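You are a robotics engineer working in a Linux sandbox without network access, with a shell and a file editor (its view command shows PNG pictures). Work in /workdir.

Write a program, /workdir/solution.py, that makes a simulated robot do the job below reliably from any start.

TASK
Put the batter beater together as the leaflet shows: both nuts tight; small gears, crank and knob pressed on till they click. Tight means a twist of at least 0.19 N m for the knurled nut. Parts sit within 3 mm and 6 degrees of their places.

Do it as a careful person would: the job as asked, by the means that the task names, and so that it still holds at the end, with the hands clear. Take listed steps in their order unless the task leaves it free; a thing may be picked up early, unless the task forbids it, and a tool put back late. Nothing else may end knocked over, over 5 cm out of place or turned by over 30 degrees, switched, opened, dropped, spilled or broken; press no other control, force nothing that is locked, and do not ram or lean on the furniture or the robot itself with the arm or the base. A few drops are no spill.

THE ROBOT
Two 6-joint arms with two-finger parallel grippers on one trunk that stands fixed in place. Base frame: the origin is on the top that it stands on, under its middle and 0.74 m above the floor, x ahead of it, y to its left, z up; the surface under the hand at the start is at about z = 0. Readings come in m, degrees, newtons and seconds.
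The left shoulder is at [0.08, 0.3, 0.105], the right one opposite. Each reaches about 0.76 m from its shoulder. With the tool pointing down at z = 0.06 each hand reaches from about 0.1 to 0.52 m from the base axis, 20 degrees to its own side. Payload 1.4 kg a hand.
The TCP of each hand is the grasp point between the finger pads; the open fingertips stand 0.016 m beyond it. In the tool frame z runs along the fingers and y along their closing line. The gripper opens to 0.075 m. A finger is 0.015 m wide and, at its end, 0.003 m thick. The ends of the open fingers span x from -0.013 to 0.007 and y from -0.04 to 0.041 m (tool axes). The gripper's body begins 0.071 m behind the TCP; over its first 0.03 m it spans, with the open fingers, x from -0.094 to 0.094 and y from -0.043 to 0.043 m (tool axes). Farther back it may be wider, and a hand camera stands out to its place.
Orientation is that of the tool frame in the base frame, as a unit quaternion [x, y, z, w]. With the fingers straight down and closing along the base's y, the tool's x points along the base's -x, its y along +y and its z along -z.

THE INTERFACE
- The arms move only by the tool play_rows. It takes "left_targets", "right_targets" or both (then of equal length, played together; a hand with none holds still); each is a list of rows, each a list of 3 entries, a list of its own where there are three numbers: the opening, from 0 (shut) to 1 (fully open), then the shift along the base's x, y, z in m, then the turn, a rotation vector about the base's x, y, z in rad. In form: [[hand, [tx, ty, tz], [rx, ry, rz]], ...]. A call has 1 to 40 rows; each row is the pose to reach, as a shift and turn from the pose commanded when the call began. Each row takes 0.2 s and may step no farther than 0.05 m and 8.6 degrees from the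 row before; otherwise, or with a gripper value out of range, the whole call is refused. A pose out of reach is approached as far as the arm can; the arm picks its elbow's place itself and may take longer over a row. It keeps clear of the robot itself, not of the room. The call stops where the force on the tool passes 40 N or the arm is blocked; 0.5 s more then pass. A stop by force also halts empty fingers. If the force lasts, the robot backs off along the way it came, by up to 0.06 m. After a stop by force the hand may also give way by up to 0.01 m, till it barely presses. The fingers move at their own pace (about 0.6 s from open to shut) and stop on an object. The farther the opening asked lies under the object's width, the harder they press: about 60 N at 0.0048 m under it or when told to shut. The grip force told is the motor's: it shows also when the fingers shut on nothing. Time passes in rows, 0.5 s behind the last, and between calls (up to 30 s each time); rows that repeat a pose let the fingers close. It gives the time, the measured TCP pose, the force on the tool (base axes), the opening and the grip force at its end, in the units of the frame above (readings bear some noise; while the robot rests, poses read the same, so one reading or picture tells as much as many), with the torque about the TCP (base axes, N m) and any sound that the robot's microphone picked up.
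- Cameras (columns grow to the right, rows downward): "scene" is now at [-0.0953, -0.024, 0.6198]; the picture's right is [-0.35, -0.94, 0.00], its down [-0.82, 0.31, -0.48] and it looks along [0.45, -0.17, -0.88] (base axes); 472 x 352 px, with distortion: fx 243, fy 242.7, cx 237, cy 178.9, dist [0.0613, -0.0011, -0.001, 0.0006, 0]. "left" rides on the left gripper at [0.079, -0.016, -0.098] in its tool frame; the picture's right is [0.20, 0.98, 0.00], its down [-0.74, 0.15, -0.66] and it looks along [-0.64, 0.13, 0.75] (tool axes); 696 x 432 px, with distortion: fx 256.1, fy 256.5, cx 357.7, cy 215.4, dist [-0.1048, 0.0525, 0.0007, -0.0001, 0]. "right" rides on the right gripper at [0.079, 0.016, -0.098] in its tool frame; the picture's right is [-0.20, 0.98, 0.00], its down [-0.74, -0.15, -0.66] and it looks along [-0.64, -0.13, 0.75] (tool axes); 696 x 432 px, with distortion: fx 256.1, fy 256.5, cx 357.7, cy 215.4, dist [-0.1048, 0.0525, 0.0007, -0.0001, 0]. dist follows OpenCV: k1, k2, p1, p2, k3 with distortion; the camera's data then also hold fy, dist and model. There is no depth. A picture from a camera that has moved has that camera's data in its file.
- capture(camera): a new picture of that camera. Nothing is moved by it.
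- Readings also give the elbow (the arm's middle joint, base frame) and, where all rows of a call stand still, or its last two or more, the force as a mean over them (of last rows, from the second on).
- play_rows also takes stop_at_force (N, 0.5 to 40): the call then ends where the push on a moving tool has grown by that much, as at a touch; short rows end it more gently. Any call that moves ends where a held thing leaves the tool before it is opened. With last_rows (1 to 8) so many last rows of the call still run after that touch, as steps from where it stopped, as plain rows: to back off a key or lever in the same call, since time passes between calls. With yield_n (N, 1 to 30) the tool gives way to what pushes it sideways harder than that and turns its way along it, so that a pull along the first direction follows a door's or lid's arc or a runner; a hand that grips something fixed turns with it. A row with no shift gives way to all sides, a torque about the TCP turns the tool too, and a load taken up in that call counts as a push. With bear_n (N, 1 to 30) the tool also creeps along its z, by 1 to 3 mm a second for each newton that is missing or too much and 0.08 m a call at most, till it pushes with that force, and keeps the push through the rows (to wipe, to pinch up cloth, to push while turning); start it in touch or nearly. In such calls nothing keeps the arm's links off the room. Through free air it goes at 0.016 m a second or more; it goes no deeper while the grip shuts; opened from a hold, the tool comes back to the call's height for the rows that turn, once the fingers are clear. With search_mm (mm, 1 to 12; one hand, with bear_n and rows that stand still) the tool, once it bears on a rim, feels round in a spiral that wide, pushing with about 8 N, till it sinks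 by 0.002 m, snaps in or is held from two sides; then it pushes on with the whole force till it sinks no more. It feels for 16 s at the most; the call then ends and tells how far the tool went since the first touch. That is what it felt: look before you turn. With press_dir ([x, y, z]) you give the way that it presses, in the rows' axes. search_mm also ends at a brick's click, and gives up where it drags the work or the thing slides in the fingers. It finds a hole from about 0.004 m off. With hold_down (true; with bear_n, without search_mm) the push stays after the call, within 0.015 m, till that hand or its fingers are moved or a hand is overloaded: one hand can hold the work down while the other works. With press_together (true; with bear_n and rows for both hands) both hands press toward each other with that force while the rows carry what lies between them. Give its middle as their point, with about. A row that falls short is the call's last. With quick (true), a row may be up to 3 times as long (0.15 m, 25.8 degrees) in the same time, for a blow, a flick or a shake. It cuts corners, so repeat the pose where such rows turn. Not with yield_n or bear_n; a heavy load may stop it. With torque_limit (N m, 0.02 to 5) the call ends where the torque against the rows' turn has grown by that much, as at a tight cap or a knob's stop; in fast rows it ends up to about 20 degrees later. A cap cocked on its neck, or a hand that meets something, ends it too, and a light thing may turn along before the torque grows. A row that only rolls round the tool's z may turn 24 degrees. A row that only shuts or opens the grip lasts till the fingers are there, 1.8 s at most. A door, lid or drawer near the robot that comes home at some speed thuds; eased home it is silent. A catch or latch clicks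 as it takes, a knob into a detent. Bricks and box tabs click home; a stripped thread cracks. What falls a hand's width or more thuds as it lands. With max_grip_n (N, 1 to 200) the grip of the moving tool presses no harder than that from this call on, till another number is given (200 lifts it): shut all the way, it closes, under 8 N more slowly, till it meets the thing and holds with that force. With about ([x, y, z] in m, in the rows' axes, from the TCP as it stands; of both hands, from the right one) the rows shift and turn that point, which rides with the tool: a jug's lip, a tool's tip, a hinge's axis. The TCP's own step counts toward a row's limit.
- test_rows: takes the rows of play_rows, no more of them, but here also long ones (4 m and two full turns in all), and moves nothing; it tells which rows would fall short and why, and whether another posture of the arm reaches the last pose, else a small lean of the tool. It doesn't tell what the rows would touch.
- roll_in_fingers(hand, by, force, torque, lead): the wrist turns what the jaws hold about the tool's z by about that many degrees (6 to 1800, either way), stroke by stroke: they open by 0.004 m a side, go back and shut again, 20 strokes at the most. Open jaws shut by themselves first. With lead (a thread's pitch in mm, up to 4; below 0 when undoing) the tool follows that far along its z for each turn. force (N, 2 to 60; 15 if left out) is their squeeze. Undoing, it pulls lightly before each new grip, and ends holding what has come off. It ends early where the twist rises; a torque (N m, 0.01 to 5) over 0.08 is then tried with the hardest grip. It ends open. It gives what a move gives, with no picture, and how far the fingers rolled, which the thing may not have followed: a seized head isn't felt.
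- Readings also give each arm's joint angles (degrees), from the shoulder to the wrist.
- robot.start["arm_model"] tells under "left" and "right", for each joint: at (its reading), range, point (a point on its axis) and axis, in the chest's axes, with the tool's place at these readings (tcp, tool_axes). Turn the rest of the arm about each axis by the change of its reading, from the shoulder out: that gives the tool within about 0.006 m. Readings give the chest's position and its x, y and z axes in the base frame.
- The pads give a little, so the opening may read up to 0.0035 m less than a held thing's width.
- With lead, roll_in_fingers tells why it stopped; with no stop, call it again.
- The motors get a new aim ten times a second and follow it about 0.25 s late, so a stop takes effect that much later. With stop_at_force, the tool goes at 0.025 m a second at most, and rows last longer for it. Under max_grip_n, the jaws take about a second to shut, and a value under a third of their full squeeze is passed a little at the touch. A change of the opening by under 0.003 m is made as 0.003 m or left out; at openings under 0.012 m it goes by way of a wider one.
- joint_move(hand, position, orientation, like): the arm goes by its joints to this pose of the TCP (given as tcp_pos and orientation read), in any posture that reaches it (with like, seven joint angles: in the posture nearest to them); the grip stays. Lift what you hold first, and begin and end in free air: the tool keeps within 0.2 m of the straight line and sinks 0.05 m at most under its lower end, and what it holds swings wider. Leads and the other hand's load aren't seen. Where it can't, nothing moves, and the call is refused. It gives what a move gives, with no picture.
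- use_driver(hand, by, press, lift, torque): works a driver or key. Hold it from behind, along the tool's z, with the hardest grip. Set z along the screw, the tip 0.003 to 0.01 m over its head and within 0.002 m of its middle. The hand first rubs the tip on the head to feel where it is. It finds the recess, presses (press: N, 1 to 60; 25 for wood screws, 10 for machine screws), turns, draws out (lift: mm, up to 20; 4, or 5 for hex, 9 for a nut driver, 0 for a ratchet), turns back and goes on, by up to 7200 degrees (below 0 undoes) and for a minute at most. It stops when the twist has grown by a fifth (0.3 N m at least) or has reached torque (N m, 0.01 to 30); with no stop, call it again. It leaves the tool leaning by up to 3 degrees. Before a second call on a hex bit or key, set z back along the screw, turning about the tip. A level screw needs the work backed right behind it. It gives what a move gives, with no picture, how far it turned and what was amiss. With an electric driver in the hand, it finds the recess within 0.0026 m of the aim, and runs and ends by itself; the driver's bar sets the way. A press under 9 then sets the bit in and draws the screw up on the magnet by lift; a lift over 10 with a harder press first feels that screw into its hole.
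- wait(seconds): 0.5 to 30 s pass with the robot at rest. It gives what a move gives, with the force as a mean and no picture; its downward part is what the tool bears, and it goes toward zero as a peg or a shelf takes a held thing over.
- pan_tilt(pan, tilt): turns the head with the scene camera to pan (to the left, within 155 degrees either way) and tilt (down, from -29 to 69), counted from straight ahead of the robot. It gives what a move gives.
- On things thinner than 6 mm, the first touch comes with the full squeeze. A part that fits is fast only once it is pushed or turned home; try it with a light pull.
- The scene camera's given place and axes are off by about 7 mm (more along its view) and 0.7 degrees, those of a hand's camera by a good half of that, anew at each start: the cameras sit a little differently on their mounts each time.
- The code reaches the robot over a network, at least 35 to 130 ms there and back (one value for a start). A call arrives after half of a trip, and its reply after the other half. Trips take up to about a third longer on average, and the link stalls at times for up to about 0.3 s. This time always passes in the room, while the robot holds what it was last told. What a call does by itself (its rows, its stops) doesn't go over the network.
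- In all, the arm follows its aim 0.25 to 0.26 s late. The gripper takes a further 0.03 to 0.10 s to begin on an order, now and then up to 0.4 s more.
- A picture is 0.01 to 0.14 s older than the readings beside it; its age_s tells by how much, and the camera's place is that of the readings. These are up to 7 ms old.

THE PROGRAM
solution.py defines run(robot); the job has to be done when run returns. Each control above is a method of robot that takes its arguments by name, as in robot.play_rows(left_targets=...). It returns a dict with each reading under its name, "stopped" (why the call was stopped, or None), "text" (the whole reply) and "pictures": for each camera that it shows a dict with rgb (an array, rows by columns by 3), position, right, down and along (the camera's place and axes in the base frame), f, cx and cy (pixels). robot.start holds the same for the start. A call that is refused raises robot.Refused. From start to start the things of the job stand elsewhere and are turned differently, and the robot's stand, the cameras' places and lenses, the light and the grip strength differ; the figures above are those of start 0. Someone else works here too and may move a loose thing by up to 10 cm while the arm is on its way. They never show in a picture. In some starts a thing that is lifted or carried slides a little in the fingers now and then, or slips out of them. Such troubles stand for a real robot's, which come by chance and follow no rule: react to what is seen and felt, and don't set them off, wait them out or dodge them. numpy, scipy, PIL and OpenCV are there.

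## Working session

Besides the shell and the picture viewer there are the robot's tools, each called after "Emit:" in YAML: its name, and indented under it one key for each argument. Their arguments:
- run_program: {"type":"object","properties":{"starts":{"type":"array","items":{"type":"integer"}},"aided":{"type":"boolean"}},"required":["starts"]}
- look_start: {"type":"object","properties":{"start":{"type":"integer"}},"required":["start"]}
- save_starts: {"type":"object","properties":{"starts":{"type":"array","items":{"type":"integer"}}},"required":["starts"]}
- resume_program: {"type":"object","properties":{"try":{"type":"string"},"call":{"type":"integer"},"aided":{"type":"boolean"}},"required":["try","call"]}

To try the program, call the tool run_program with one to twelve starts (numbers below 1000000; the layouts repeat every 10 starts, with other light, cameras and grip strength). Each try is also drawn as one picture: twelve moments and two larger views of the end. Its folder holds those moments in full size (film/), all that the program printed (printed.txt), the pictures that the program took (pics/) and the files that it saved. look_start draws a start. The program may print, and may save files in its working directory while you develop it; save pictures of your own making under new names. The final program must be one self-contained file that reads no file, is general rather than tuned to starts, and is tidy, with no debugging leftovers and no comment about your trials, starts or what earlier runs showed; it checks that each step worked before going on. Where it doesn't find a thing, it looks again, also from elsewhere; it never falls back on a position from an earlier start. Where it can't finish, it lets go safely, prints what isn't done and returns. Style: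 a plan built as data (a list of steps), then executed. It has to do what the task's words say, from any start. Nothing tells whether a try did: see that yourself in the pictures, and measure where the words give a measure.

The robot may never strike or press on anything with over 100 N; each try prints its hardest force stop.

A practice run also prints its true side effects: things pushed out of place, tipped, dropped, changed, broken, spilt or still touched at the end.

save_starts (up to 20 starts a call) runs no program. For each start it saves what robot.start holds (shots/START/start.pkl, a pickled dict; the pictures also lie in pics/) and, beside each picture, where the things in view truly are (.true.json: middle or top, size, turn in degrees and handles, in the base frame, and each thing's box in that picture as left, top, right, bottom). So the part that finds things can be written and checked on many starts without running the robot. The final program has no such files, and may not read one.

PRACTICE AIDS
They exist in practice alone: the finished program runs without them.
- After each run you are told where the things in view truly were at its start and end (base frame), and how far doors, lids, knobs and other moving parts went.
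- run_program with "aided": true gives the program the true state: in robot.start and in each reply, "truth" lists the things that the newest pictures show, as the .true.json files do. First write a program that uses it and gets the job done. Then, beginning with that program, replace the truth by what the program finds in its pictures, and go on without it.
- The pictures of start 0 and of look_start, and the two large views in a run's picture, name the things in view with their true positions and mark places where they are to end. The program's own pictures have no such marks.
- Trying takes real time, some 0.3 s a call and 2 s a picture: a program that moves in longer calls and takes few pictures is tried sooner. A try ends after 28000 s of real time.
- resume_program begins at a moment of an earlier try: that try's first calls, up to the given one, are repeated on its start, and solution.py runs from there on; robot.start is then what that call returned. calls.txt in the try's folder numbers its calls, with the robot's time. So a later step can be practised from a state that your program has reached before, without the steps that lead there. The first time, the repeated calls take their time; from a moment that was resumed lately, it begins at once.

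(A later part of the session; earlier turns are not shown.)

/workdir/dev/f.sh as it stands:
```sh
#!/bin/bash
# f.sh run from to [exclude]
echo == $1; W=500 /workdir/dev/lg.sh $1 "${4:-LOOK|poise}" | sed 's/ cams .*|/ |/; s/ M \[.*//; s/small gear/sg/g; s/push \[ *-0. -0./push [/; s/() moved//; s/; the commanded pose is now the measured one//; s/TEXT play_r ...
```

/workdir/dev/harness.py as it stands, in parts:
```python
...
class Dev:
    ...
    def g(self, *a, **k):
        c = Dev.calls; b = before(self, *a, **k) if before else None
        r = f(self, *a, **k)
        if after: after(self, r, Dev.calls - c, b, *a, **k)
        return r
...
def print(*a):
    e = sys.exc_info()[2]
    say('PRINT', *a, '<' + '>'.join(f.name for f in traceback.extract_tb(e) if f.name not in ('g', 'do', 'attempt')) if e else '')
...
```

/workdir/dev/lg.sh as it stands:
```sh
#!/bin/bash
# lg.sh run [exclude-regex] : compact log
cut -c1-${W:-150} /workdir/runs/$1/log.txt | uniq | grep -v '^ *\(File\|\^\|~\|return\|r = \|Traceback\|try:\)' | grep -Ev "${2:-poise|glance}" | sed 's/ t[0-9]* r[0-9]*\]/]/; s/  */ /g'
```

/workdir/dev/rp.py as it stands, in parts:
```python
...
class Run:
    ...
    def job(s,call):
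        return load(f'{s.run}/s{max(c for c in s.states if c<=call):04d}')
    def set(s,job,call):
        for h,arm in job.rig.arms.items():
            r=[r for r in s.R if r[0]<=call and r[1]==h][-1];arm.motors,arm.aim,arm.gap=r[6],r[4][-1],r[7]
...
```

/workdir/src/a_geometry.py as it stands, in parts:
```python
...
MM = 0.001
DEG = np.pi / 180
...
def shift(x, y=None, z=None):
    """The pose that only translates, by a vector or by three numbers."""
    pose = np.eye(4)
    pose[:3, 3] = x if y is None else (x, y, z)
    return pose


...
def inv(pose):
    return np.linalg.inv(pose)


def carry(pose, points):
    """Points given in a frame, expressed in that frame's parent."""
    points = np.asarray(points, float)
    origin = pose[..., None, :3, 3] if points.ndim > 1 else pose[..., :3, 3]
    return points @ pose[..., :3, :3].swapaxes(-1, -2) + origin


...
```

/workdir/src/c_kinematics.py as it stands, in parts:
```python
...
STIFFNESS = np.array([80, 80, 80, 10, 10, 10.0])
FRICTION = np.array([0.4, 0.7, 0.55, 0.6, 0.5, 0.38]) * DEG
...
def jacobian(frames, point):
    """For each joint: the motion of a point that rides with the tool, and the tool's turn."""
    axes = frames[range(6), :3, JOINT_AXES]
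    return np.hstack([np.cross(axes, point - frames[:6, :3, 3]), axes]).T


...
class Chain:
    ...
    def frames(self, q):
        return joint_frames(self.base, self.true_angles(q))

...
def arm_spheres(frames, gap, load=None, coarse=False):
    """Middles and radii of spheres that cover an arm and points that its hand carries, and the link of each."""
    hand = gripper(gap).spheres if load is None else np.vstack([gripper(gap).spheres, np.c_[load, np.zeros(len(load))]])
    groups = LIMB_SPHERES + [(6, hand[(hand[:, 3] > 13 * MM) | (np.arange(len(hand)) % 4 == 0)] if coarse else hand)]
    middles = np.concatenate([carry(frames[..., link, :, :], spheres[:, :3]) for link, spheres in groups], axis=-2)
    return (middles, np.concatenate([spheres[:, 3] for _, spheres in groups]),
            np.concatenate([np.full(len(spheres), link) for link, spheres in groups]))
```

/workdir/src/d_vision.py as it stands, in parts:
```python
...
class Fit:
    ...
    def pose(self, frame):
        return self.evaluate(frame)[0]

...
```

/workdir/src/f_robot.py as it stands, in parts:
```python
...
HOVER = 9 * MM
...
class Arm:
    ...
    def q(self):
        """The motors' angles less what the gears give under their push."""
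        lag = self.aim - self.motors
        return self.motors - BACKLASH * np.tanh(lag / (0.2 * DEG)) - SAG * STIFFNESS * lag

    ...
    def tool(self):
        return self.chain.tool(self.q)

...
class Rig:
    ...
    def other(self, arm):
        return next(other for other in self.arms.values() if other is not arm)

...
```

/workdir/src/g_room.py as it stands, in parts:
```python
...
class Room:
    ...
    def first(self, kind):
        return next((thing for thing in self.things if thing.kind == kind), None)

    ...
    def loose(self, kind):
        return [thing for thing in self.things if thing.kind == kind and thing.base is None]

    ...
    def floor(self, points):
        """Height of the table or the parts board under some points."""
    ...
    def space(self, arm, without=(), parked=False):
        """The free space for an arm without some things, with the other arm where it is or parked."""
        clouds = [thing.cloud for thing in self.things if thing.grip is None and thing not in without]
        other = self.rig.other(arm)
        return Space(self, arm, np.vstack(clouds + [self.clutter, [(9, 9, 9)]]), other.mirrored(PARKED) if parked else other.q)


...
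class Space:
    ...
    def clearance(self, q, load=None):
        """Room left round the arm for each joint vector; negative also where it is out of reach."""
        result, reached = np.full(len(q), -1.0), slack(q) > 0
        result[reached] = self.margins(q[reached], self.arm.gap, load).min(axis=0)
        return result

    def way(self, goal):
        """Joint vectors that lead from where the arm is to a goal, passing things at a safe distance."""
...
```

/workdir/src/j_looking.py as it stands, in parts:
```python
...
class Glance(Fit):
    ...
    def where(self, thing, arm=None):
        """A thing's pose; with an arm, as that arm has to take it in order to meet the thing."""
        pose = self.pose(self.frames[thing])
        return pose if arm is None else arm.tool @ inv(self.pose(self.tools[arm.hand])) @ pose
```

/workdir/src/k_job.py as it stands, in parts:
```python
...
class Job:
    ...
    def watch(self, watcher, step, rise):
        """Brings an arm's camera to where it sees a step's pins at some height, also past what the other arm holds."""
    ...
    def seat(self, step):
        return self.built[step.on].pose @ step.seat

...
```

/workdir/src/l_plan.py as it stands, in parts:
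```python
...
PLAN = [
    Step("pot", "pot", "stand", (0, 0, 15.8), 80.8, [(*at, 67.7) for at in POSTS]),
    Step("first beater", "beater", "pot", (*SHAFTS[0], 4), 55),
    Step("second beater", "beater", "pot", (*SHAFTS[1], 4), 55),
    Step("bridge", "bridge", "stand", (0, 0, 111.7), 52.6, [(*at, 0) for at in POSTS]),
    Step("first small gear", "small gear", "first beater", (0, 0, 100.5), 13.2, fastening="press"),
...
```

```bash
cd /workdir && C=170 dev/f.sh 027_start24 172 235 'glance|TEXT *$' | head -50; grep -E "^(18[0-9]|19[01]) " runs/027_start24/calls.txt | tr '\n' ';'; echo; C=170 dev/f.sh 027_start25 150 200 | head -50;  C=170 dev/f.sh 027_start26 150 190 | head -40
```

```text
== 027_start24
[175] CHECK first beater True [ 0.4 -0.6 0.7] [-0.5 -0.3 0. ] stand[199, 120, 82]y174.0t0 beater[592, -194, 57]y-84.0t0 beater[231, 116, 77]y-175.0t0
[175] SAVED first beater
[175] STEP second beater
[175] TAKE beater right p40 w11.7 c0.3 at [ 598.1 -172.7 56.9] up 1.00
[183] poise 1x miss 2.1 -> 0.3 h [5.5] bias [-0.01 -0.16 -0.15 0.16 0.04 0.1 ]
[186] dip 3x left -0.9 dq [-0.05 0.7 -0.08 0.21 -0.02 0.01]
[187] took gap 10.4 N 58.0 off [-1.6 0. -1.4] [ 0. -0.3 0.1]
[191] PRINT second beater: the left arm finds no way <put_on>thread>watch>go
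[192] PUT DOWN [ 596.1 -172.3 0.2] [ -0.1 -0. -75.9]
[197] push [ -2.]  [-0.3 0.6 -0.3] F [0.9, 0.4, 1.7]
[199] STEP second beater
[199] TAKE beater right p60 w11.7 c0.7 at [ 596.1 -172.2 57. ] up 1.00
[205] poise 1x miss 1.4 -> 0.3 h [7.2] bias [-0.02 -0.13 0.02 -0.02 0. -0.04]
[207] dip 2x left -0.5 dq [-0.03 0.86 -0.05 0.02 0.01 -0. ]
[208] took gap 10.8 N 57.8 off [-0.5 0. -0.4] [ 0. -0.1 -0. ]
[212] PRINT second beater: the left arm finds no way <put_on>thread>watch>go
[213] PUT DOWN [ 595.5 -172.2 0.3] [ 0.1 0.1 -75.9]
[218] push [ -2.]  [ 0.6 -1.2 -0.2] F [-1.2, 0.7, 1.1]
[220] STEP second beater
[220] TAKE beater right p40 w5.8 c1.3 at [ 595.5 -172.3 57.1] up 1.00
[226] poise 1x miss 2.1 -> 0.9 h [7.4] bias [ 0. -0.05 -0.05 -0.07 -0.07 0.01]
[228] dip 2x left 0.6 dq [ 0.04 0.79 -0.11 0.09 -0.01 -0.12]
[229] took gap 4.8 N 58.2 off [-0. -0. 0.8] [-0.1 -0. 0. ]
180 325.6 s play_rows;181 325.6 s capture;182 326.9 s play_rows;183 330.5 s play_rows;184 332.1 s play_rows;185 333.7 s play_rows;186 335.3 s play_rows;187 336.4 s play_rows;188 337.8 s play_rows;189 337.9 s capture;190 340.4 s test_rows;191 344.8 s play_rows;
== 027_start25
[151] TAKE beater left p60 w11.7 c0.8 at [255. 150. 17.1] up -0.22
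[157] glance beater 1.20 moved [ 0.5 -1.6 -0.1] [-0. 0. 0.] | 
[163] dip 3x left 8.5 dq [ 0.1 1.97 -1.67 2.16 0.03 0.02]
[164] PRINT second beater: the fingers met something on their way to the beater <put_on>fetch>take
[164] STEP second beater
[164] TAKE beater left p70 w11.7 c1.7 at [255.5 148.4 16.9] up -0.23
[168] glance beater 1.09 moved [ 0.2 -0.2 -0.1] [-0.1 0. -0.2] | 
[168] glance beater 1.08 moved [ 0.3 -0.3 -0.1] [-0.1 0. -0.2] | 
[168] glance beater 1.09 moved [ 0.4 -0.3 -0.1] [-0.1 0. -0.2] | 
[171] dip 1x left 0.0 dq [ 0.25 2.9 -0.17 0.33 -0.05 0.11]
[172] took gap 10.6 N 49.9 off [0.4 0. 0.5] [ 0.1 -0.1 -0.1]
[174] glance beater 1.62 moved [-0.7 0.2 -0.1] [ 0.2 1.4 -0.5] | 
[176] PRINT second beater: the right arm finds no way <put_on>thread>watch>go
[177] PUT DOWN [231.5 98.4 29.8] [-106.2 -3.8 -39.5]
[182] push [ -2.]  [-0.7 -0.5 -0.2] F [0.1, -0.2, 0.6]
[184] STEP second beater
[184] TAKE beater left p80 w5.8 c2.4 at [255.8 148.2 16.8] up -0.23
[188] glance beater 1.15 moved [-1.2 -1.4 -0.1] [ 0. -0. -0.5] | 
[188] glance beater 1.15 moved [-2. -1.9 -0.1] [ 0. -0. -0.5] | 
[188] glance beater 1.15 moved [-2.2 -2.1 -0.1] [ 0. -0. -0.6] | 
[191] dip 1x left 1.0 dq [ 0.41 2.27 -0.09 0.21 0. 0.14]
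[192] took gap 4.6 N 50.4 off [0. 0. 1.] [0. 0. 0.2]
[194] glance beater 1.81 moved [ 0.6 0. -0.9] [ 0. 0.8 -0.2] | 
[200] glance beater 1.29 moved [-0.5 -0.1 0. ] [-0.1 -0.8 0.3] | sta0.89 pot1.39 bea1.01
== 027_start26
[151] TAKE beater left p60 w11.7 c1.0 at [165. 90. 17.1] up -0.22
[157] glance beater 1.14 moved [ 0.5 -1.3 -0.1] [ 0. -0. -0.3] | 
[157] glance beater 1.01 moved [-4.4 1.3 -0. ] [-0. 0. 0.] | 
[157] glance beater 0.96 moved [-11.6 -6. 0. ] [-0. 0. -0.9] | 
[163] dip 3x left 7.7 dq [ 0.3 2.99 -1.59 1.53 0.65 -0.23]
[164] PRINT second beater: the fingers met something on their way to the beater <put_on>fetch>take
[164] STEP second beater
[164] TAKE beater left p60 w11.7 c2.0 at [165.5 88.7 17. ] up -0.22
[168] glance beater 1.22 moved [ 0.4 -0.7 -0.2] [ 0. -0. 0.2] | 
[173] dip 3x left 8.2 dq [ 0.15 3.08 -1.9 1.89 0.75 -0.14]
[174] PRINT second beater: the fingers met something on their way to the beater <put_on>fetch>take
[174] STEP second beater
[174] TAKE beater left p70 w5.8 c2.4 at [165.9 88. 16.8] up -0.22
[178] glance beater 1.17 moved [-0.8 0.3 -0.1] [ 0. -0. 0.2] | 
[181] dip 1x left 0.6 dq [ 0.07 3.39 -0.04 0.16 0.14 0.1 ]
[182] took gap 4.9 N 54.1 off [-0.8 -0. 0.1] [-0.1 -0.5 -0.2]
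[184] glance beater 1.81 moved [ 0.2 -0.2 -0.6] [ 0. -0.1 -0. ] | 
[190] glance beater 1.20 moved [-0.4 0. 1. ] [-0.2 -0.1 0.4] | sta1.06 pot1.46 bea1.20
```

```bash
cd /workdir && cat src/g_room.py
```

```text
# ---------------------------------------------------------------- the room, and keeping clear of it

MAST = [(max(0.02 - 0.37 * z, -0.11), 0, z, 0.048 if z < 0.08 else 0.04) for z in np.arange(0.03, 0.7, 0.035)]
FEET = [(0.066, side * y, 0.04, 0.038) for side in (1, -1) for y in (0.22, 0.26, 0.3, 0.34, 0.38)]
BODY = np.array(MAST + FEET)
PARKED = (-60, -35, 105, 75, 0, 0)
HANDS_APART = 0.015
PASSING = 0.025
FARTHEST = 0.645
LEVELS = np.array([0, 7.9, 17]) * MM


class Thing:
    """A thing in the room: lying loose, held in a hand, or in its place in the beater."""

    def __init__(self, kind, pose):
        self.kind, self.shape, self.pose = kind, SHAPES[kind], pose
        self.grip = self.base = self.seat = None

    @property
    def middle(self):
        return carry(self.pose, self.shape.middle)

    @property
    def cloud(self):
        return carry(self.pose, self.shape.cloud)

    def squared(self):
        """The pose that stands squarely on the table, the board or the plates' rest, if the thing about does."""
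        up = Z * np.sign(self.pose[2, 2])
        pose = shift(self.middle) @ turn(np.cross(self.pose[:3, 2], up)) @ shift(-self.middle) @ self.pose
        pose[:3, :3] = Rotation.align_vectors([up, pose[:3, 0]], [Z, X], [np.inf, 1])[0].as_matrix()
        lowest = min(carry(pose, self.shape.cloud)[:, 2].min(), pose[2, 3])
        pose[2, 3] += min(LEVELS - lowest, key=abs)
        change = (carry(pose, self.shape.cloud) - self.cloud)[:, 2]
        return pose if np.ptp(change) < 4.5 * MM and abs(change.mean()) < 3.6 * MM else None

    def loosely(self, fit, spread):
        """The thing's frame for a fit: free to slide, and also to tip unless it stands squarely."""
        pose, swing = self.squared(), spread / self.shape.radius
        spreads = [spread] * 3 + [swing] * 3 if pose is None else [spread, spread, 0.2 * MM, 0, 0, swing]
        return [shift(self.middle), fit.loose(spreads), shift(-self.middle) @ (self.pose if pose is None else pose)]

    def overlaps(self, other):
        """Whether two things that were found would fill the same place."""
        if other.grip is not None or "board" in (self.kind, other.kind):
            return False
        smaller, larger = sorted((self, other), key=lambda thing: thing.shape.radius)
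        return np.mean(cKDTree(larger.cloud).query(smaller.cloud)[0] < 4 * MM) > 0.3


class Room:
    """What is known to stand on the table. While things are looked for, all room up to some height counts as taken."""

    def __init__(self, rig):
        self.rig, self.things, self.clutter = rig, [], np.zeros((0, 3))
        self.unseen, self.far_side, self.rng = 0.175, 0.57, np.random.default_rng(0)
        self.missed = []

    def first(self, kind):
        return next((thing for thing in self.things if thing.kind == kind), None)

    def lacks(self, kind):
        return LOOKS[kind].count - sum(thing.kind == kind for thing in self.things)

    def loose(self, kind):
        return [thing for thing in self.things if thing.kind == kind and thing.base is None]

    def credit(self, thing):
        """Below 1 where a thing of this kind was looked for in vain before, or where no hand could take it."""
        vain = sum(other.kind == thing.kind and np.linalg.norm(other.middle - thing.middle) < 0.02 for other in self.missed)
        return 0.75 ** (vain + (thing.middle[0] > FARTHEST))

    def floor(self, points):
        """Height of the table or the parts board under some points."""
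        heights = np.zeros(points.shape[:-1])
        board = self.first("board")
        if board:
            inside = np.abs(carry(inv(board.pose), points)[..., :2]) < board.shape.cloud[:, :2].max(axis=0)
            heights[inside.all(axis=-1)] = LEVELS[1]
        return heights

    def resting(self, shape, pose):
        """The pose raised or lowered till the shape touches the floor."""
        points = carry(pose, shape.cloud)
        return shift(0, 0, (self.floor(points) - points[:, 2]).max()) @ pose

    def space(self, arm, without=(), parked=False):
        """The free space for an arm without some things, with the other arm where it is or parked."""
        clouds = [thing.cloud for thing in self.things if thing.grip is None and thing not in without]
        other = self.rig.other(arm)
        return Space(self, arm, np.vstack(clouds + [self.clutter, [(9, 9, 9)]]), other.mirrored(PARKED) if parked else other.q)


def room_between(ours, theirs):
    """For each posture: the least distance from the spheres round an arm to some others, each as middles and radii."""
    distances = cdist(ours[0].reshape(-1, 3), theirs[0]) - theirs[1]
    return (distances.min(axis=1).reshape(len(ours[0]), -1) - ours[1]).min(axis=1)


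class Space:
    """Tells how far an arm stays from everything else, and finds it a way.

    The robot refuses to come near itself by its own reckoning of where its arms are, so that counts beside the truth.
    """

    def __init__(self, room, arm, cloud, other):
        self.room, self.arm, self.tree, self.extra = room, arm, cKDTree(cloud), 5 * MM
        self.other = {True: np.zeros((0, 4)), False: BODY}
        self.keep_from(other)

    def keep_from(self, q):
        """Takes up the room that the other arm needs at a joint vector."""
        other = self.room.rig.other(self.arm)
        for truly, frames in ((True, other.chain.frames(q)), (False, other.chain.read_frames(q))):
            middles, radii, links = arm_spheres(frames, other.gap, other.carried, True)
            self.other[truly] = np.vstack([self.other[truly], np.c_[middles, radii + truly * (links == 6) * HANDS_APART]])

    def margins(self, q, gap, load=None):
        """For each joint vector, the room left above the floor and the room left to all else.

        A load is given as points in the tool's frame.
        """
        if not len(q):
            return np.zeros((2, 0))
        frames, wide = self.arm.chain.frames(q), []
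        for truly, others in self.other.items():
            middles, radii, links = arm_spheres(frames if truly else self.arm.chain.read_frames(q), gap, load, True)
            far = links > (0 if truly else 1)
            wide.append(room_between((middles[:, far], radii[far]), (others[:, :3], others[:, 3])))
        hand, trunk = links == 6, links < 2
        folded = np.linalg.norm(middles[:, hand, None] - middles[:, None, trunk], axis=-1) - radii[hand, None] - radii[trunk]
        wide = np.min([*wide, folded.min(axis=(1, 2))], axis=0) - self.extra
        middles, radii, links = arm_spheres(frames, gap, load)
        nearest = np.minimum(self.tree.query(middles[:, links > 0], distance_upper_bound=0.075)[0],
                             self.room.far_side - middles[:, links > 0, 0]) - radii[links > 0]
        low = middles[:, links > 1, 2] - np.maximum(self.room.floor(middles[:, links > 1]), self.room.unseen) - radii[links > 1]
        return np.minimum([low.min(axis=1), np.minimum(wide, nearest.min(axis=1))], 0.035)

    def clearance(self, q, load=None):
        """Room left round the arm for each joint vector; negative also where it is out of reach."""
        result, reached = np.full(len(q), -1.0), slack(q) > 0
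        result[reached] = self.margins(q[reached], self.arm.gap, load).min(axis=0)
        return result

    def way(self, goal):
        """Joint vectors that lead from where the arm is to a goal, passing things at a safe distance."""
        arm, rng = self.arm, self.room.rng
        load, ends = arm.carried, np.array([arm.q, goal])
        tips, snug = arm.chain.tool(ends)[:, :3, 3], self.clearance(ends, load=load) - 3 * MM

        def spare(q):
            away = cdist(arm.chain.tool(q)[:, :3, 3], tips)
            return self.clearance(q, load=load) - np.minimum((snug + 0.15 * away).min(axis=1), PASSING)

        def passable(start, end):
            count = 3 + int(np.abs(end - start) @ REACHES / 0.015)
            line = np.linspace(start, end, count)[1:-1]
            return all((spare(line[first::4]) >= 0).all() for first in range(min(4, len(line))))

        if passable(*ends):
            return [goal]
        raised = [q + np.array([0, -back, 0, -tip, 0, 0]) * DEG for q in ends for back in (6, 14, 25, 40) for tip in (0, 25)]
        around = np.array(raised)[rng.integers(len(raised), size=150)]
        blend = rng.random((150, 6)) * (rng.random((150, 6)) < 0.5)
        around += blend * (around[::-1] - around) + rng.standard_normal((150, 6)) * np.array([12, 12, 15, 15, 15, 20]) * DEG
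        nodes = np.vstack([raised, around])
        nodes = np.vstack([ends, nodes[spare(nodes) > 3 * MM][:70]])
        costs = cdist(nodes * (REACHES + 0.1), nodes * (REACHES + 0.1)) + 0.03
        costs[0, 1], proven = np.inf, set()
        for _ in range(400):
            lengths, before = dijkstra(costs, indices=0, return_predecessors=True)
            if np.isinf(lengths[1]):
                break
            route = [1]
            while route[0]:
                route.insert(0, before[route[0]])
            for leg in set(zip(route, route[1:])) - proven:
                if not passable(*nodes[list(leg)]):
                    costs[leg] = np.inf
                    break
                proven.add(leg)
            else:
                return list(nodes[route[1:]])
        return None
```

```bash
cd /workdir && sed -n '/^class Gripper/,$p' src/b1_solids.py; dev/py - <<'EOF'
from rp import *
np.set_printoptions(precision=1,suppress=True,linewidth=160)
for run,calls in (('027_start25',(160,161,162,163,171,191)),('027_start26',(161,163,173,181))):
    r=Run(run);job=r.job(calls[0])
    for c in calls:
        r.set(job,c);a=job.rig.arms['left'];T=a.tool;fr=a.chain.frames(a.q)
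        m,rad,l=arm_spheres(fr,a.gap);low=m[:,2]-rad
        k=np.argmin(np.where(l>1,low,9));hand=carry(inv(T),m[k])
        sp=job.room.space(a,job.room.loose('beater'))
        d=sp.tree.query(m[l>0])[0]-rad[l>0];j=d.argmin()
        print(run,c,a.q/DEG,'tilt',round(np.arccos(-T[2,2])/DEG),'lowest',round(low[k]*1e3,1),hand*1e3,'corner',carry(T,np.array([[-94,43,-71],[-94,-43,-71],[-8,0,16]])*MM)[:,2]*1e3,'near',round(d[j]*1e3,1),l[l>0][j],m[l>0][j]*1e3)
EOF
```

```text
class Gripper:
    """The fingers at a given gap and the hand behind them, in the tool's frame."""

    OUTER_EDGE = np.array([(5.9, 2.74, 14.53), (5.93, 7.62, -12.67), (5.84, 23.63, -50.73), (5.8, 24.5, -71)]) * MM
    FAR_EDGE = np.array([(-6.5, -0.12, 13.11), (-28.13, 0.75, -10.85), (-55.57, 2.86, -40.57), (-84, 4, -71)]) * MM
    TIP_EDGE = np.array([(4.07, 0.1, 14.76), (-6.88, 0.08, 14.07)]) * MM
    SECTIONS = np.array([(16, -5, 0, 2.5), (-12, -29, 0.7, 7.5), (-51, -65, 2.9, 23.7), (-71, -84, 3.5, 24.5)]) * MM
    MIDDLE = 0.6 * MM * Y
    BODY = (((-0.094, -0.043, -0.102), (0.007, 0.043, -0.068)), ((-0.08, -0.036, -0.2), (-0.008, 0.036, -0.1)))
    CAMERA = (((0.062, -0.034, -0.126), (0.098, 0.034, -0.086)), ((-0.01, -0.02, -0.15), (0.07, 0.02, -0.11)))

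    def __init__(self, gap):
        self.lines, pieces = [], [box_corners(*box) for box in self.BODY]
        for side in (1, -1):
            outer, far, tip = ((edge + gap / 2 * Y) * [1, side, 1] + self.MIDDLE
                               for edge in (self.OUTER_EDGE, self.FAR_EDGE, self.TIP_EDGE))
            self.lines += [outer[:2], outer[1:3], far[:2], far[1:3], tip]
            rings = [[(x, side * (y + gap / 2), z) for x in (6 * MM, back) for y in (inner, outside)]
                     for z, back, inner, outside in self.SECTIONS] + self.MIDDLE
            pieces += [rings[k:k + 2].reshape(-1, 3) for k in range(3)]
        self.solids = np.array([hull(piece) for piece in pieces])
        self.spheres = np.vstack([fill(*box) for box in self.BODY + self.CAMERA] + [self.finger(gap, side) for side in (1, -1)])

    def finger(self, gap, side):
        spheres = []
        for z in np.array([14.6, 12, 8.7, 4.7, 0, -5.5, -12, -19, -27, -37, -49, -62]) * MM:
            back, inner, outer = (np.interp(-z, -self.SECTIONS[:, 0], column) for column in self.SECTIONS.T[1:])
            spheres.append(fill((back, gap / 2 + inner, z - (outer - inner) / 2), (6 * MM, gap / 2 + outer, z + (outer - inner) / 2)))
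        return np.vstack(spheres) * [1, side, 1, 1] + np.r_[self.MIDDLE, 0]

    def edges(self, eye, spacing):
        rows = []
        for number, (start, end) in enumerate(self.lines):
            share = np.linspace(0.06, 0.94, 14)
            rows.append(np.c_[start + share[:, None] * (end - start), np.tile([*unit(end - start), 1], (14, 1)),
                              share, np.full(14, number)])
        return np.vstack(rows)


@functools.lru_cache(maxsize=None)
def gripper_at(tenths):
    return Gripper(tenths * 0.1 * MM)


def gripper(gap):
    return gripper_at(round(gap / (0.1 * MM)))
027_start25 160 [  2.2  19.7 125.1  58.   39.8 -54. ] tilt 42 lowest 10.9 [-4.8 15.  14.6] corner [15.5 18.6  9.8] near 46.6 6 [345.3 265.5  39.8]
027_start25 161 [  2.2  20.8 124.4  58.9  39.8 -54.1] tilt 43 lowest 10.3 [-4.8 15.  14.6] corner [14.2 15.4  8.9] near 45.2 6 [345.5 265.5  36.9]
027_start25 162 [  2.1  21.2 124.   59.5  39.8 -54.1] tilt 43 lowest 10.7 [-4.8 15.  14.6] corner [14.4 15.   9.2] near 44.5 6 [346.  265.1  36.7]
027_start25 163 [  2.3  21.6 123.5  60.2  39.8 -54. ] tilt 43 lowest 11.3 [ -4.8 -13.8  14.6] corner [14.6 14.5  9.7] near 44.3 6 [346.6 265.9  36.3]
027_start25 171 [ -1.4  15.  127.3  54.9  32.3 -60.7] tilt 33 lowest 2.1 [ -4.8 -13.8  14.6] corner [26.7 26.6  0.8] near 52.3 6 [340.9 261.7  47.7]
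027_start25 191 [ -1.7  10.7 126.7  55.1  23.2 -63. ] tilt 23 lowest 1.7 [ -4.8 -11.1  14.6] corner [47.3 46.8  0.8] near 63.9 6 [326.9 243.5  42.7]
027_start26 161 [-16.6   1.5 147.3  39.4  42.  -76.9] tilt 43 lowest 9.2 [-4.8 14.9 14.6] corner [12.4 14.   7.9] near 66.3 6 [189.2  94.8  17.8]
027_start26 163 [-16.3   2.2 146.8  39.9  42.6 -77. ] tilt 44 lowest 10.6 [-4.8 15.  14.6] corner [12.6 13.3  9.1] near 64.7 6 [191.1  94.2  18.9]
027_start26 173 [-16.5   2.2 146.7  39.7  42.5 -77.4] tilt 43 lowest 10.3 [-4.8 15.  14.6] corner [12.6 13.1  8.8] near 63.8 6 [191.4  93.4  18.6]
027_start26 181 [-15.   -2.5 146.5  43.8  32.1 -76.9] tilt 33 lowest 0.9 [ -4.8 -10.8  14.6] corner [25.4 25.3 -0.5] near 84.1 6 [191.6 120.    7.6]
```

```bash
cd /workdir && dev/py - <<'EOF'
from rp import *
np.set_printoptions(precision=1,suppress=True,linewidth=160)
for run,calls in (('027_start25',(160,161,162,163)),('027_start26',(160,161,162,163,171,172,173))):
    r=Run(run);job=r.job(calls[0])
    for c in calls:
        r.set(job,c);a=job.rig.arms['left'];fr=a.chain.frames(a.q);T=fr[6]
        tau=(a.aim-a.motors)*STIFFNESS
        best=[]
        for x,z in [(-8,16),(-30,-8),(-50,-28),(-70,-48),(-94,-71),(-120,-90)]:
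            J=jacobian(fr,carry(T,np.array([x,0,z])*MM))[:3].T
            w=1/(FRICTION*STIFFNESS);F=np.linalg.lstsq(J*w[:,None],-tau*w,rcond=None)[0]
            best.append((x,np.round(F,0).tolist(),round(float(np.linalg.norm((J@F+tau)*w)),1)))
        print(c,(a.aim-a.motors)/DEG,best)
EOF
dev/py - <<'EOF'
from rp import *
import time
np.set_printoptions(precision=1,suppress=True,linewidth=160)
for run,call,hand in (('027_start24',191,'right'),('027_start24',212,'right'),('027_start25',176,'left')):
    r=Run(run);job=r.job(call);r.set(job,call);arm=job.rig.arms[hand];w=job.rig.other(arm);step=PLAN[2]
    t=job.room.loose('beater')[0];arm.load=t
    t.grip=inv(arm.tool)@shift((step.travel+1.5*HOVER)*Z)@job.seat(step)
    print(run,call,'holder',arm.q/DEG,'watcher',w.q/DEG,'clear',job.room.space(w).clearance(w.q[None])*1e3)
    def go(a,*goals):
        sp=job.room.space(a);print(' goals',len(goals),[(np.round(g/DEG).tolist(),round(float(sp.clearance(g[None])[0])*1e3),sp.way(g) is not None) for g in goals])
    job.go=go
    for k in range(2): job.watch(w,step,step.travel)
EOF
```

```text
160 [-0.  -0.3  0.1 -0.2  0.1  0.2] [(-8, [-0.0, 0.0, -0.0], 0.8), (-30, [-0.0, 0.0, 0.0], 0.7), (-50, [-0.0, 0.0, -0.0], 0.7), (-70, [-0.0, 0.0, -0.0], 0.7), (-94, [-0.0, 0.0, -0.0], 0.6), (-120, [-0.0, 0.0, -0.0], 0.5)]
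161 [-0.   2.   0.8 -1.1  0.   0.3] [(-8, [1.0, 3.0, 3.0], 2.9), (-30, [1.0, 3.0, 4.0], 2.7), (-50, [1.0, 3.0, 5.0], 2.4), (-70, [1.0, 3.0, 6.0], 2.0), (-94, [0.0, 2.0, 8.0], 1.4), (-120, [-0.0, 0.0, 8.0], 1.1)]
162 [ 0.   2.3  1.2 -1.6  0.1  0.3] [(-8, [1.0, 4.0, 4.0], 3.6), (-30, [1.0, 4.0, 5.0], 3.3), (-50, [1.0, 4.0, 6.0], 2.9), (-70, [1.0, 4.0, 8.0], 2.4), (-94, [1.0, 2.0, 10.0], 1.5), (-120, [-0.0, 0.0, 11.0], 0.9)]
163 [-0.1  2.6  1.6 -2.3  0.1  0.2] [(-8, [1.0, 5.0, 6.0], 4.1), (-30, [1.0, 6.0, 7.0], 3.7), (-50, [1.0, 5.0, 8.0], 3.2), (-70, [1.0, 5.0, 10.0], 2.5), (-94, [1.0, 3.0, 13.0], 1.3), (-120, [-0.0, -0.0, 14.0], 0.5)]
160 [-0.1 -0.  -0.1 -0.1  0.1  0. ] [(-8, [-0.0, 0.0, 0.0], 0.2), (-30, [-0.0, 0.0, 0.0], 0.2), (-50, [-0.0, 0.0, 0.0], 0.2), (-70, [-0.0, 0.0, -0.0], 0.2), (-94, [-0.0, 0.0, -0.0], 0.2), (-120, [-0.0, 0.0, -0.0], 0.2)]
161 [-0.1  1.7  0.9 -1.1  0.   0.1] [(-8, [1.0, 4.0, 4.0], 2.6), (-30, [1.0, 5.0, 5.0], 2.4), (-50, [1.0, 4.0, 6.0], 2.1), (-70, [1.0, 4.0, 7.0], 1.7), (-94, [0.0, 2.0, 10.0], 1.1), (-120, [-1.0, -0.0, 10.0], 0.8)]
162 [-0.   2.   1.3 -1.6 -0.1  0.2] [(-8, [1.0, 6.0, 5.0], 3.5), (-30, [1.0, 6.0, 6.0], 3.1), (-50, [1.0, 6.0, 8.0], 2.7), (-70, [1.0, 5.0, 10.0], 2.1), (-94, [0.0, 3.0, 13.0], 1.2), (-120, [-1.0, -0.0, 14.0], 0.6)]
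163 [-0.3  2.7  1.3 -1.6 -0.5  0.2] [(-8, [2.0, 7.0, 7.0], 3.8), (-30, [2.0, 7.0, 8.0], 3.4), (-50, [2.0, 7.0, 10.0], 2.9), (-70, [2.0, 6.0, 13.0], 2.3), (-94, [1.0, 3.0, 15.0], 1.5), (-120, [-1.0, -1.0, 16.0], 1.7)]
171 [ 0.2  1.6  1.1 -1.2  0.1  0.3] [(-8, [1.0, 4.0, 3.0], 3.2), (-30, [1.0, 4.0, 4.0], 2.9), (-50, [1.0, 4.0, 5.0], 2.6), (-70, [1.0, 4.0, 7.0], 2.2), (-94, [0.0, 3.0, 10.0], 1.4), (-120, [-1.0, 0.0, 11.0], 0.6)]
172 [-0.   2.3  1.2 -1.3 -0.   0.2] [(-8, [1.0, 5.0, 4.0], 3.6), (-30, [1.0, 6.0, 6.0], 3.3), (-50, [1.0, 6.0, 7.0], 2.9), (-70, [1.0, 5.0, 10.0], 2.4), (-94, [0.0, 3.0, 12.0], 1.6), (-120, [-1.0, -0.0, 14.0], 1.1)]
173 [-0.2  2.5  1.5 -1.8 -0.5  0.1] [(-8, [2.0, 7.0, 6.0], 3.9), (-30, [2.0, 7.0, 8.0], 3.4), (-50, [2.0, 7.0, 10.0], 2.9), (-70, [1.0, 6.0, 12.0], 2.3), (-94, [0.0, 3.0, 16.0], 1.3), (-120, [-1.0, -1.0, 17.0], 1.2)]
027_start24 191 holder [ 70.6   9.9  87.5  46.8 -10.8  -9.6] watcher [ 60.1 -35.5 105.2  74.9   0.4   0.4] clear [35.]
 goals 0 []
 goals 0 []
027_start24 212 holder [ 68.9  -4.4 114.9  14.5 -14.6  -7. ] watcher [ 60.1 -35.5 105.2  74.9   0.4   0.4] clear [35.]
 goals 0 []
 goals 0 []
027_start25 176 holder [-66.1  -3.2 125.6 -11.   -2.9   0.2] watcher [-60.8 -35.4 104.7  75.1  -0.2  -0.1] clear [35.]
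 goals 2 [([-7.0, -6.0, 129.0, 53.0, -31.0, 7.0], 29, True), ([14.0, -36.0, 133.0, 51.0, -6.0, 18.0], 23, True)]
 goals 2 [([20.0, -22.0, 121.0, 66.0, 9.0, 32.0], 26, True), ([4.0, -31.0, 142.0, 27.0, -32.0, -15.0], 23, True)]
```

```bash
cd /workdir && dev/py - <<'EOF'
from rp import *
np.set_printoptions(precision=1,suppress=True,linewidth=160)
for d in sorted(glob.glob('/workdir/runs/02[47]_start*')):
    run=os.path.basename(d)
    try: r=Run(run);job=r.job(10**4)
    except Exception as e: continue
    for l in r.log:
        m=re.search(r'TAKE (.*) (left|right) p(\S+) w(\S+)',l)
        if m: last=m.groups()
        m=re.match(r'\[(\d+).* dip (\d)x left (\S+)',l)
        if m:
            c=int(m[1])
            try: r.set(job,c)
            except IndexError: continue
            a=job.rig.arms[last[1]];T=a.tool
            P=carry(T,np.array([[-94,43,-71],[-94,-43,-71],[-8,0,16],[-94,0,-52]])*MM);h=(P[:,2]-job.room.floor(P))*1e3
            if h[:2].min()<32: print(run,c,last,'left',m[3],'tilt',round(np.arccos(-T[2,2])/DEG),h)
EOF
```

```text
024_start14 536 ('small gear', 'right', '-40', '14.8') left -0.3 tilt 38 [19.7 23.9  6.9  6.9]
024_start16 159 ('beater', 'left', '60', '11.7') left 7.8 tilt 44 [13.3 11.8 10.  -1.1]
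024_start16 168 ('beater', 'left', '70', '11.7') left -1.5 tilt 33 [26.5 26.2  0.2 10.4]
024_start17 764 ('crank', 'left', '50', '5.8') left 6.3 tilt 42 [13.2 12.9  5.4 -1.1]
024_start19 459 ('small gear', 'right', '-50', '14.8') left 13.8 tilt 49 [15.6 12.1 22.3  1.5]
027_start23 860 ('crank', 'left', '50', '5.8') left 0.1 tilt 39 [15.7 16.6  2.9  1.4]
027_start24 856 ('crank', 'right', '60', '5.8') left -0.4 tilt 30 [27.4 28.1  2.6 11.2]
027_start25 163 ('beater', 'left', '60', '11.7') left 8.5 tilt 43 [14.6 14.5  9.7  0.7]
027_start25 171 ('beater', 'left', '70', '11.7') left 0.0 tilt 33 [26.7 26.6  0.8 10.7]
027_start26 163 ('beater', 'left', '60', '11.7') left 7.7 tilt 44 [12.6 13.3  9.1 -0.8]
027_start26 173 ('beater', 'left', '60', '11.7') left 8.2 tilt 43 [12.6 13.1  8.8 -1. ]
027_start26 181 ('beater', 'left', '70', '5.8') left 0.6 tilt 33 [25.4 25.3 -0.5  9.4]
027_start26 873 ('crank', 'left', '60', '5.8') left 3.4 tilt 31 [31.6 37.7  3.2 18.3]
027_start28 413 ('sleeve', 'left', '-40', '15.2') left 0.8 tilt 41 [15.5 13.2  4.5 -0.1]
027_start28 963 ('knob', 'left', '50', '25.4') left 0.3 tilt 33 [30.7 30.8  4.3 14.8]
```

```bash
cd /workdir && C=150 dev/f.sh 027_start23 925 990 'glance' | head -60; C=150 dev/f.sh 027_start28 285 335 'glance' | head -50
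```

```text
== 027_start23
[926] poise 3x miss 14.5 -> 1.2 h [8.6] bias [-0.23 -0.25 0.03 -0.1 0.21 -0.38]
[927] dip 1x left -1.1 dq [ 0. 6.24 0.21 -0.07 -0.55 -0.1 ]
[928] took gap 24.1 N 57.9 off [ 1.7 0.1 -0.4] [0.3 0.4 0.3]
[939] poise 3x miss 6.1 -> 1.1 h [9.9] bias [-0.07 -0.14 -0.12 -0.03 0.1 -0.19]
[942] dip 1x left -0.4 dq [ 0.19 2.47 0.17 -0.04 -0.03 0.1 ]
[942] height 10.3 of 18.7 [ 1.1 1.5 10.4] [-1.5 0.9 -1. ]
[944] push [ -5.]  [-1.5 -0.4 -2.2] F [0.3, -0.8, 2.6]
[944] height 1.4 of 18.7 [-1.1 1.6 1.5] [0.1 0.2 0.2]
[945] push [ -8.]  [ 1.1 -0.4 0.7] F [1.3, 0.8, 5.7]
[945] height 2.1 of 18.7 [-0.3 0.9 2.1] [ 0.2 0.1 -0.1]
[946] push [ -11.]  [-0.9 -0.2 -1. ] F [1.6, 0.7, 7.8]
[946] height 1.0 of 18.7 [-1.2 1. 1.1] [ 0.2 0.5 -0.1]
[947] push [ -14.]  [-1.7 1.2 -0.7] F [1.6, 0.6, 9.7]
[947] height 0.3 of 18.7 [-2.5 2.7 0.4] [ 0.2 0.9 -0.1]
[948] push [ -17.]  [0.2 0. 0.4] F [1.6, 0.6, 13.4]
[948] height 0.8 of 18.7 [-2.2 2.7 0.8] [ 0.4 1.2 -0.4]
[949] push [ -20.]  [-2. 0.2 -4.4] F [2.9, 2.0, 16.4]
[949] height -3.6 of 18.7 [-4.1 3.7 -3.5] [ 0.3 2.2 -0.7]
[950]  stops so far: 1 / stopped in row 4 (right hand): the arm was blocked
[950] PRINT knob: the right arm was stopped: stopped in row 4 (right hand): the arm was blocked <put_on>fasten>press>push>play>play
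[951]  stops so far: 1
[951] push [ -2.]  [-0.5 -1.2 -1.4] F [2.1, 0.9, 4.3]
[953] STEP knob
[955] CHECK knob True [-0.5 0.2 2.1] [ 0.7 -0.2 -0. ] knob[267, 49, 188]y-92.0t0
[955] TAKE knob left p20 w25.4 c2.6 at [258.6 42.6 188.6] up 1.00
[964] poise 2x miss 4.2 -> 1.1 h [8.1] bias [-0.37 -0.17 -0.11 0.02 -0.25 -0.53]
[965] dip 1x left -0.6 dq [-0.15 1.61 0.03 -0.11 -0.09 -0. ]
[966] took gap 24.7 N 57.9 off [ 0.6 -0. -1.3] [ 0.1 -0. -0.2]
[971] push [ -5.]  [ 2.1 1.2 -1.3] F [0.2, 0.1, 3.0]
[971] height 0.4 of 18.7 [2.9 0.2 0.4] [ 1.2 0.4 -0.4]
[972] push [ -8.]  [ 0.4 -0.1 0.1] F [-0.2, 2.2, 5.3]
[972] height 0.5 of 18.7 [ 3.3 -0.1 0.5] [ 1.2 0.8 -0.4]
[973] push [ -11.]  [ 0.7 -0.4 -0.3] F [1.6, -1.9, 11.0]
[973] height 0.2 of 18.7 [ 3.7 -0.8 0.2] [ 1. 1. -0.4]
[974] push [ -14.]  [-0.3 0.1 -0.1] F [-0.5, -0.6, 11.4]
[974] height 0.1 of 18.7 [ 3.5 -0.6 0.1] [ 1. 1.3 -0.5]
[975] push [ -17.]  [ 0.6 0.1 -0.3] F [-0.6, 0.4, 14.9]
[975] height -0.2 of 18.7 [ 4.1 -0.8 -0.3] [ 1. 1.8 -0.2]
[976] push [ -20.]  [-0.5 -0.1 -0.1] F [0.8, 0.3, 17.1]
[976] height -0.4 of 18.7 [ 3.6 -0.7 -0.4] [ 1. 1.9 -0.3]
[977] push [ -23.]  [ 0.1 0.7 -1.3] F [0.3, 0.8, 19.3]
[977] height -1.7 of 18.7 [ 4. -0.1 -1.8] [ 1.4 2.3 -0.2]
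[978]  heard: snap / stops so far: 1
[978] push [ -26.]  [-1. -0.3 -3. ] F [1.0, -0.2, 23.2]
[978] height -4.7 of 18.7 [ 2.9 0. -4.7] [ 1.8 2.9 -0.3]
[979]  stops so far: 1
[979] push [ -2.]  [ 0.2 -0.1 2.5] F [-1.7, 2.1, 2.2]
[983] CHECK knob True [0.6 0.2 0.4] [ 0.6 -0.1 0. ] knob[267, 49, 187]y-90.0t0
[983] SAVED knob
== 027_start28
[287] poise 2x miss 2.6 -> 0.5 h [9.7] bias [-0.06 0.16 -0.25 0. -0.04 -0.09]
[290] dip 1x left 4.4 dq [ 0.04 1.3 -0.03 -0. -0.05 0.11]
[290] height 9.6 of 13.2 [0.4 1.3 9.6] [-0.4 -0.2 -0.1]
[291] rub () off [ 0.6 -1.1 1.6]
[291] height 7.8 of 13.2 [-1. -0.6 7.8] [ 0.1 -0.1 0.2]
[293] push [ -5.]  [-0.8 0.5 -0.1] F [-1.4, -1.3, 4.1]
[293] height 1.9 of 13.2 [2.1 0.7 1.9] [-0.3 -0.3 0.2]
[294] push [ -8.]  [ 0.4 -0.2 0.3] F [-0.1, -0.9, 8.1]
[294] height 2.2 of 13.2 [1.9 0.3 2.2] [-0.3 -0.4 0.1]
[295] push [ -11.]  [-1.9 -0.3 -0.9] F [-1.6, -2.4, 8.7]
[295] height 1.3 of 13.2 [1.5 2.2 1.3] [-0.2 0. 0.3]
[296] push [ -14.]  [ 1.4 -1.1 -0.1] F [0.4, -0.7, 13.0]
[296] height 1.2 of 13.2 [0.5 0.8 1.2] [-0.1 0.2 0.3]
[297]  heard: snap / stops so far: 1 / stopped in row 4 (right hand): the arm was blocked
[297] PRINT second sg: the right arm was stopped: stopped in row 4 (right hand): the arm was blocked <put_on>fasten>press>push>play>play
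[298]  stops so far: 1
[298] push [ -2.]  [ 0.7 -0.6 -0.4] F [1.3, 0.5, 4.0]
[300] STEP second sg
[302] CHECK second sg True [-0.5 -0.5 0.1] [-0.1 0.1 -0. ] bridge[318, 240, 123]y90.0t0 gear[318, 207, 130]y12.0t0 gear[318, 272, 130]y-32.0t0
[302] TAKE sg left p10 w14.8 c1.9 at [329.6 195.1 130.3] up 1.00
[312] poise 3x miss 2.6 -> 0.5 h [8.5] bias [-0.35 0.08 -0.15 0.21 0.48 -0.55]
[313] dip 1x left 0.2 dq [-0.1 1.79 -0.02 0.06 -0.13 -0.1 ]
[314] took gap 13.0 N 57.3 off [0.1 0. 0. ] [ 0.1 -0.1 -0.2]
[320] push [ -5.]  [ 0.1 -0.4 -0.1] F [1.0, -1.6, 5.1]
[320] height 0.4 of 13.2 [-0. -0.7 0.4] [-1.2 -0.4 -0.7]
[321] push [ -2.]  [-0.1 0.5 -0.3] F [0.4, -0.6, 2.9]
[325] CHECK second sg True [-0.3 -0.5 0.5] [-0.7 -0.1 0. ] bridge[318, 240, 123]y90.0t0 gear[318, 207, 130]y12.0t0 gear[318, 272, 130]y-32.0t0
[325] SAVED second sg
[325] STEP drive gear
[325] TAKE drive gear left p20 w17.8 c0.8 at [154.6 27.5 22.5] up 1.00
```

```bash
cd /workdir && dev/py - <<'EOF'
from rp import *
np.set_printoptions(precision=0,suppress=True,linewidth=160)
for d in sorted(glob.glob('/workdir/runs/02[0-9]_start*')):
    run=os.path.basename(d)
    try: r=Run(run);job=r.job(10**4)
    except Exception as e: continue
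    for l in r.log:
        m=re.match(r'\[(\d+) t(\d+).*TAKE (.*) (left|right) p(\S+) w(\S+).* at (\[.*\])',l)
        if m: last=m.groups()
        m=re.match(r'\[(\d+) t(\d+).* took',l)
        if m: took=m.groups()
        m=re.match(r'\[(\d+) t(\d+).*PRINT.*(row \d+).*left the tool.*(<.*)',l)
        if m:
            c=int(m[1]);r.set(job,c);a=job.rig.arms[last[3]]
            print(run,last[2:],'took',took,'slip',m.groups()[:3],'at',a.tool[:3,3]*1e3,'stand',job.room.first('stand').pose[:2,3]*1e3,m[4][-40:])
EOF
grep -h -E "NOT HELD" runs/02[47]*/log.txt | head; grep -h -E "glance .* moved" runs/027*/log.txt | wc -l
```

```text
027_start23 ('drive gear', 'right', '20', '17.8', '[ 557.8 -358.9   22.5]') took ('287', '533') slip ('288', '535', 'row 4') at [ 553. -359.   76.] stand [206.  19.] <put_on>fetch>lift>line>move>play>play
027_start25 ('nut', 'right', '20', '24.3', '[ 446.4 -425.2   13.9]') took ('472', '906') slip ('476', '911', 'row 5') at [ 396. -348.  284.] stand [ 219. -122.] <put_on>thread>go>move>play>play
027_start25 ('nut', 'left', '60', '24.3', '[ 127.8 -119.2  154.5]') took ('1999', '2707') slip ('2247', '3001', 'row 1') at [117. -98. 173.] stand [ 219. -122.] <fasten>screw>tighten>move>play>play
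027_start26 ('bridge', 'left', '30', '44.0', '[426.3 152.9  27.4]') took ('219', '463') slip ('223', '468', 'row 3') at [424.  83. 155.] stand [263. -66.] <put_on>thread>go>move>play>play
[462 t1156 r2519]   NOT HELD gap 22.8
[143 t308 r896]   NOT HELD gap 37.1
[207 t477 r1259]   NOT HELD gap 37.1
[273 t653 r1509]   NOT HELD gap 36.8
[340 t841 r1781]   NOT HELD gap 0.0
[478 t1202 r2366]   NOT HELD gap 0.0
[552 t1393 r2671]   NOT HELD gap 37.1
[616 t1565 r2963]   NOT HELD gap 37.1
[914 t2177 r4825]   NOT HELD gap 0.0
[383 t935 r2304]   NOT HELD gap 0.0
1691
```

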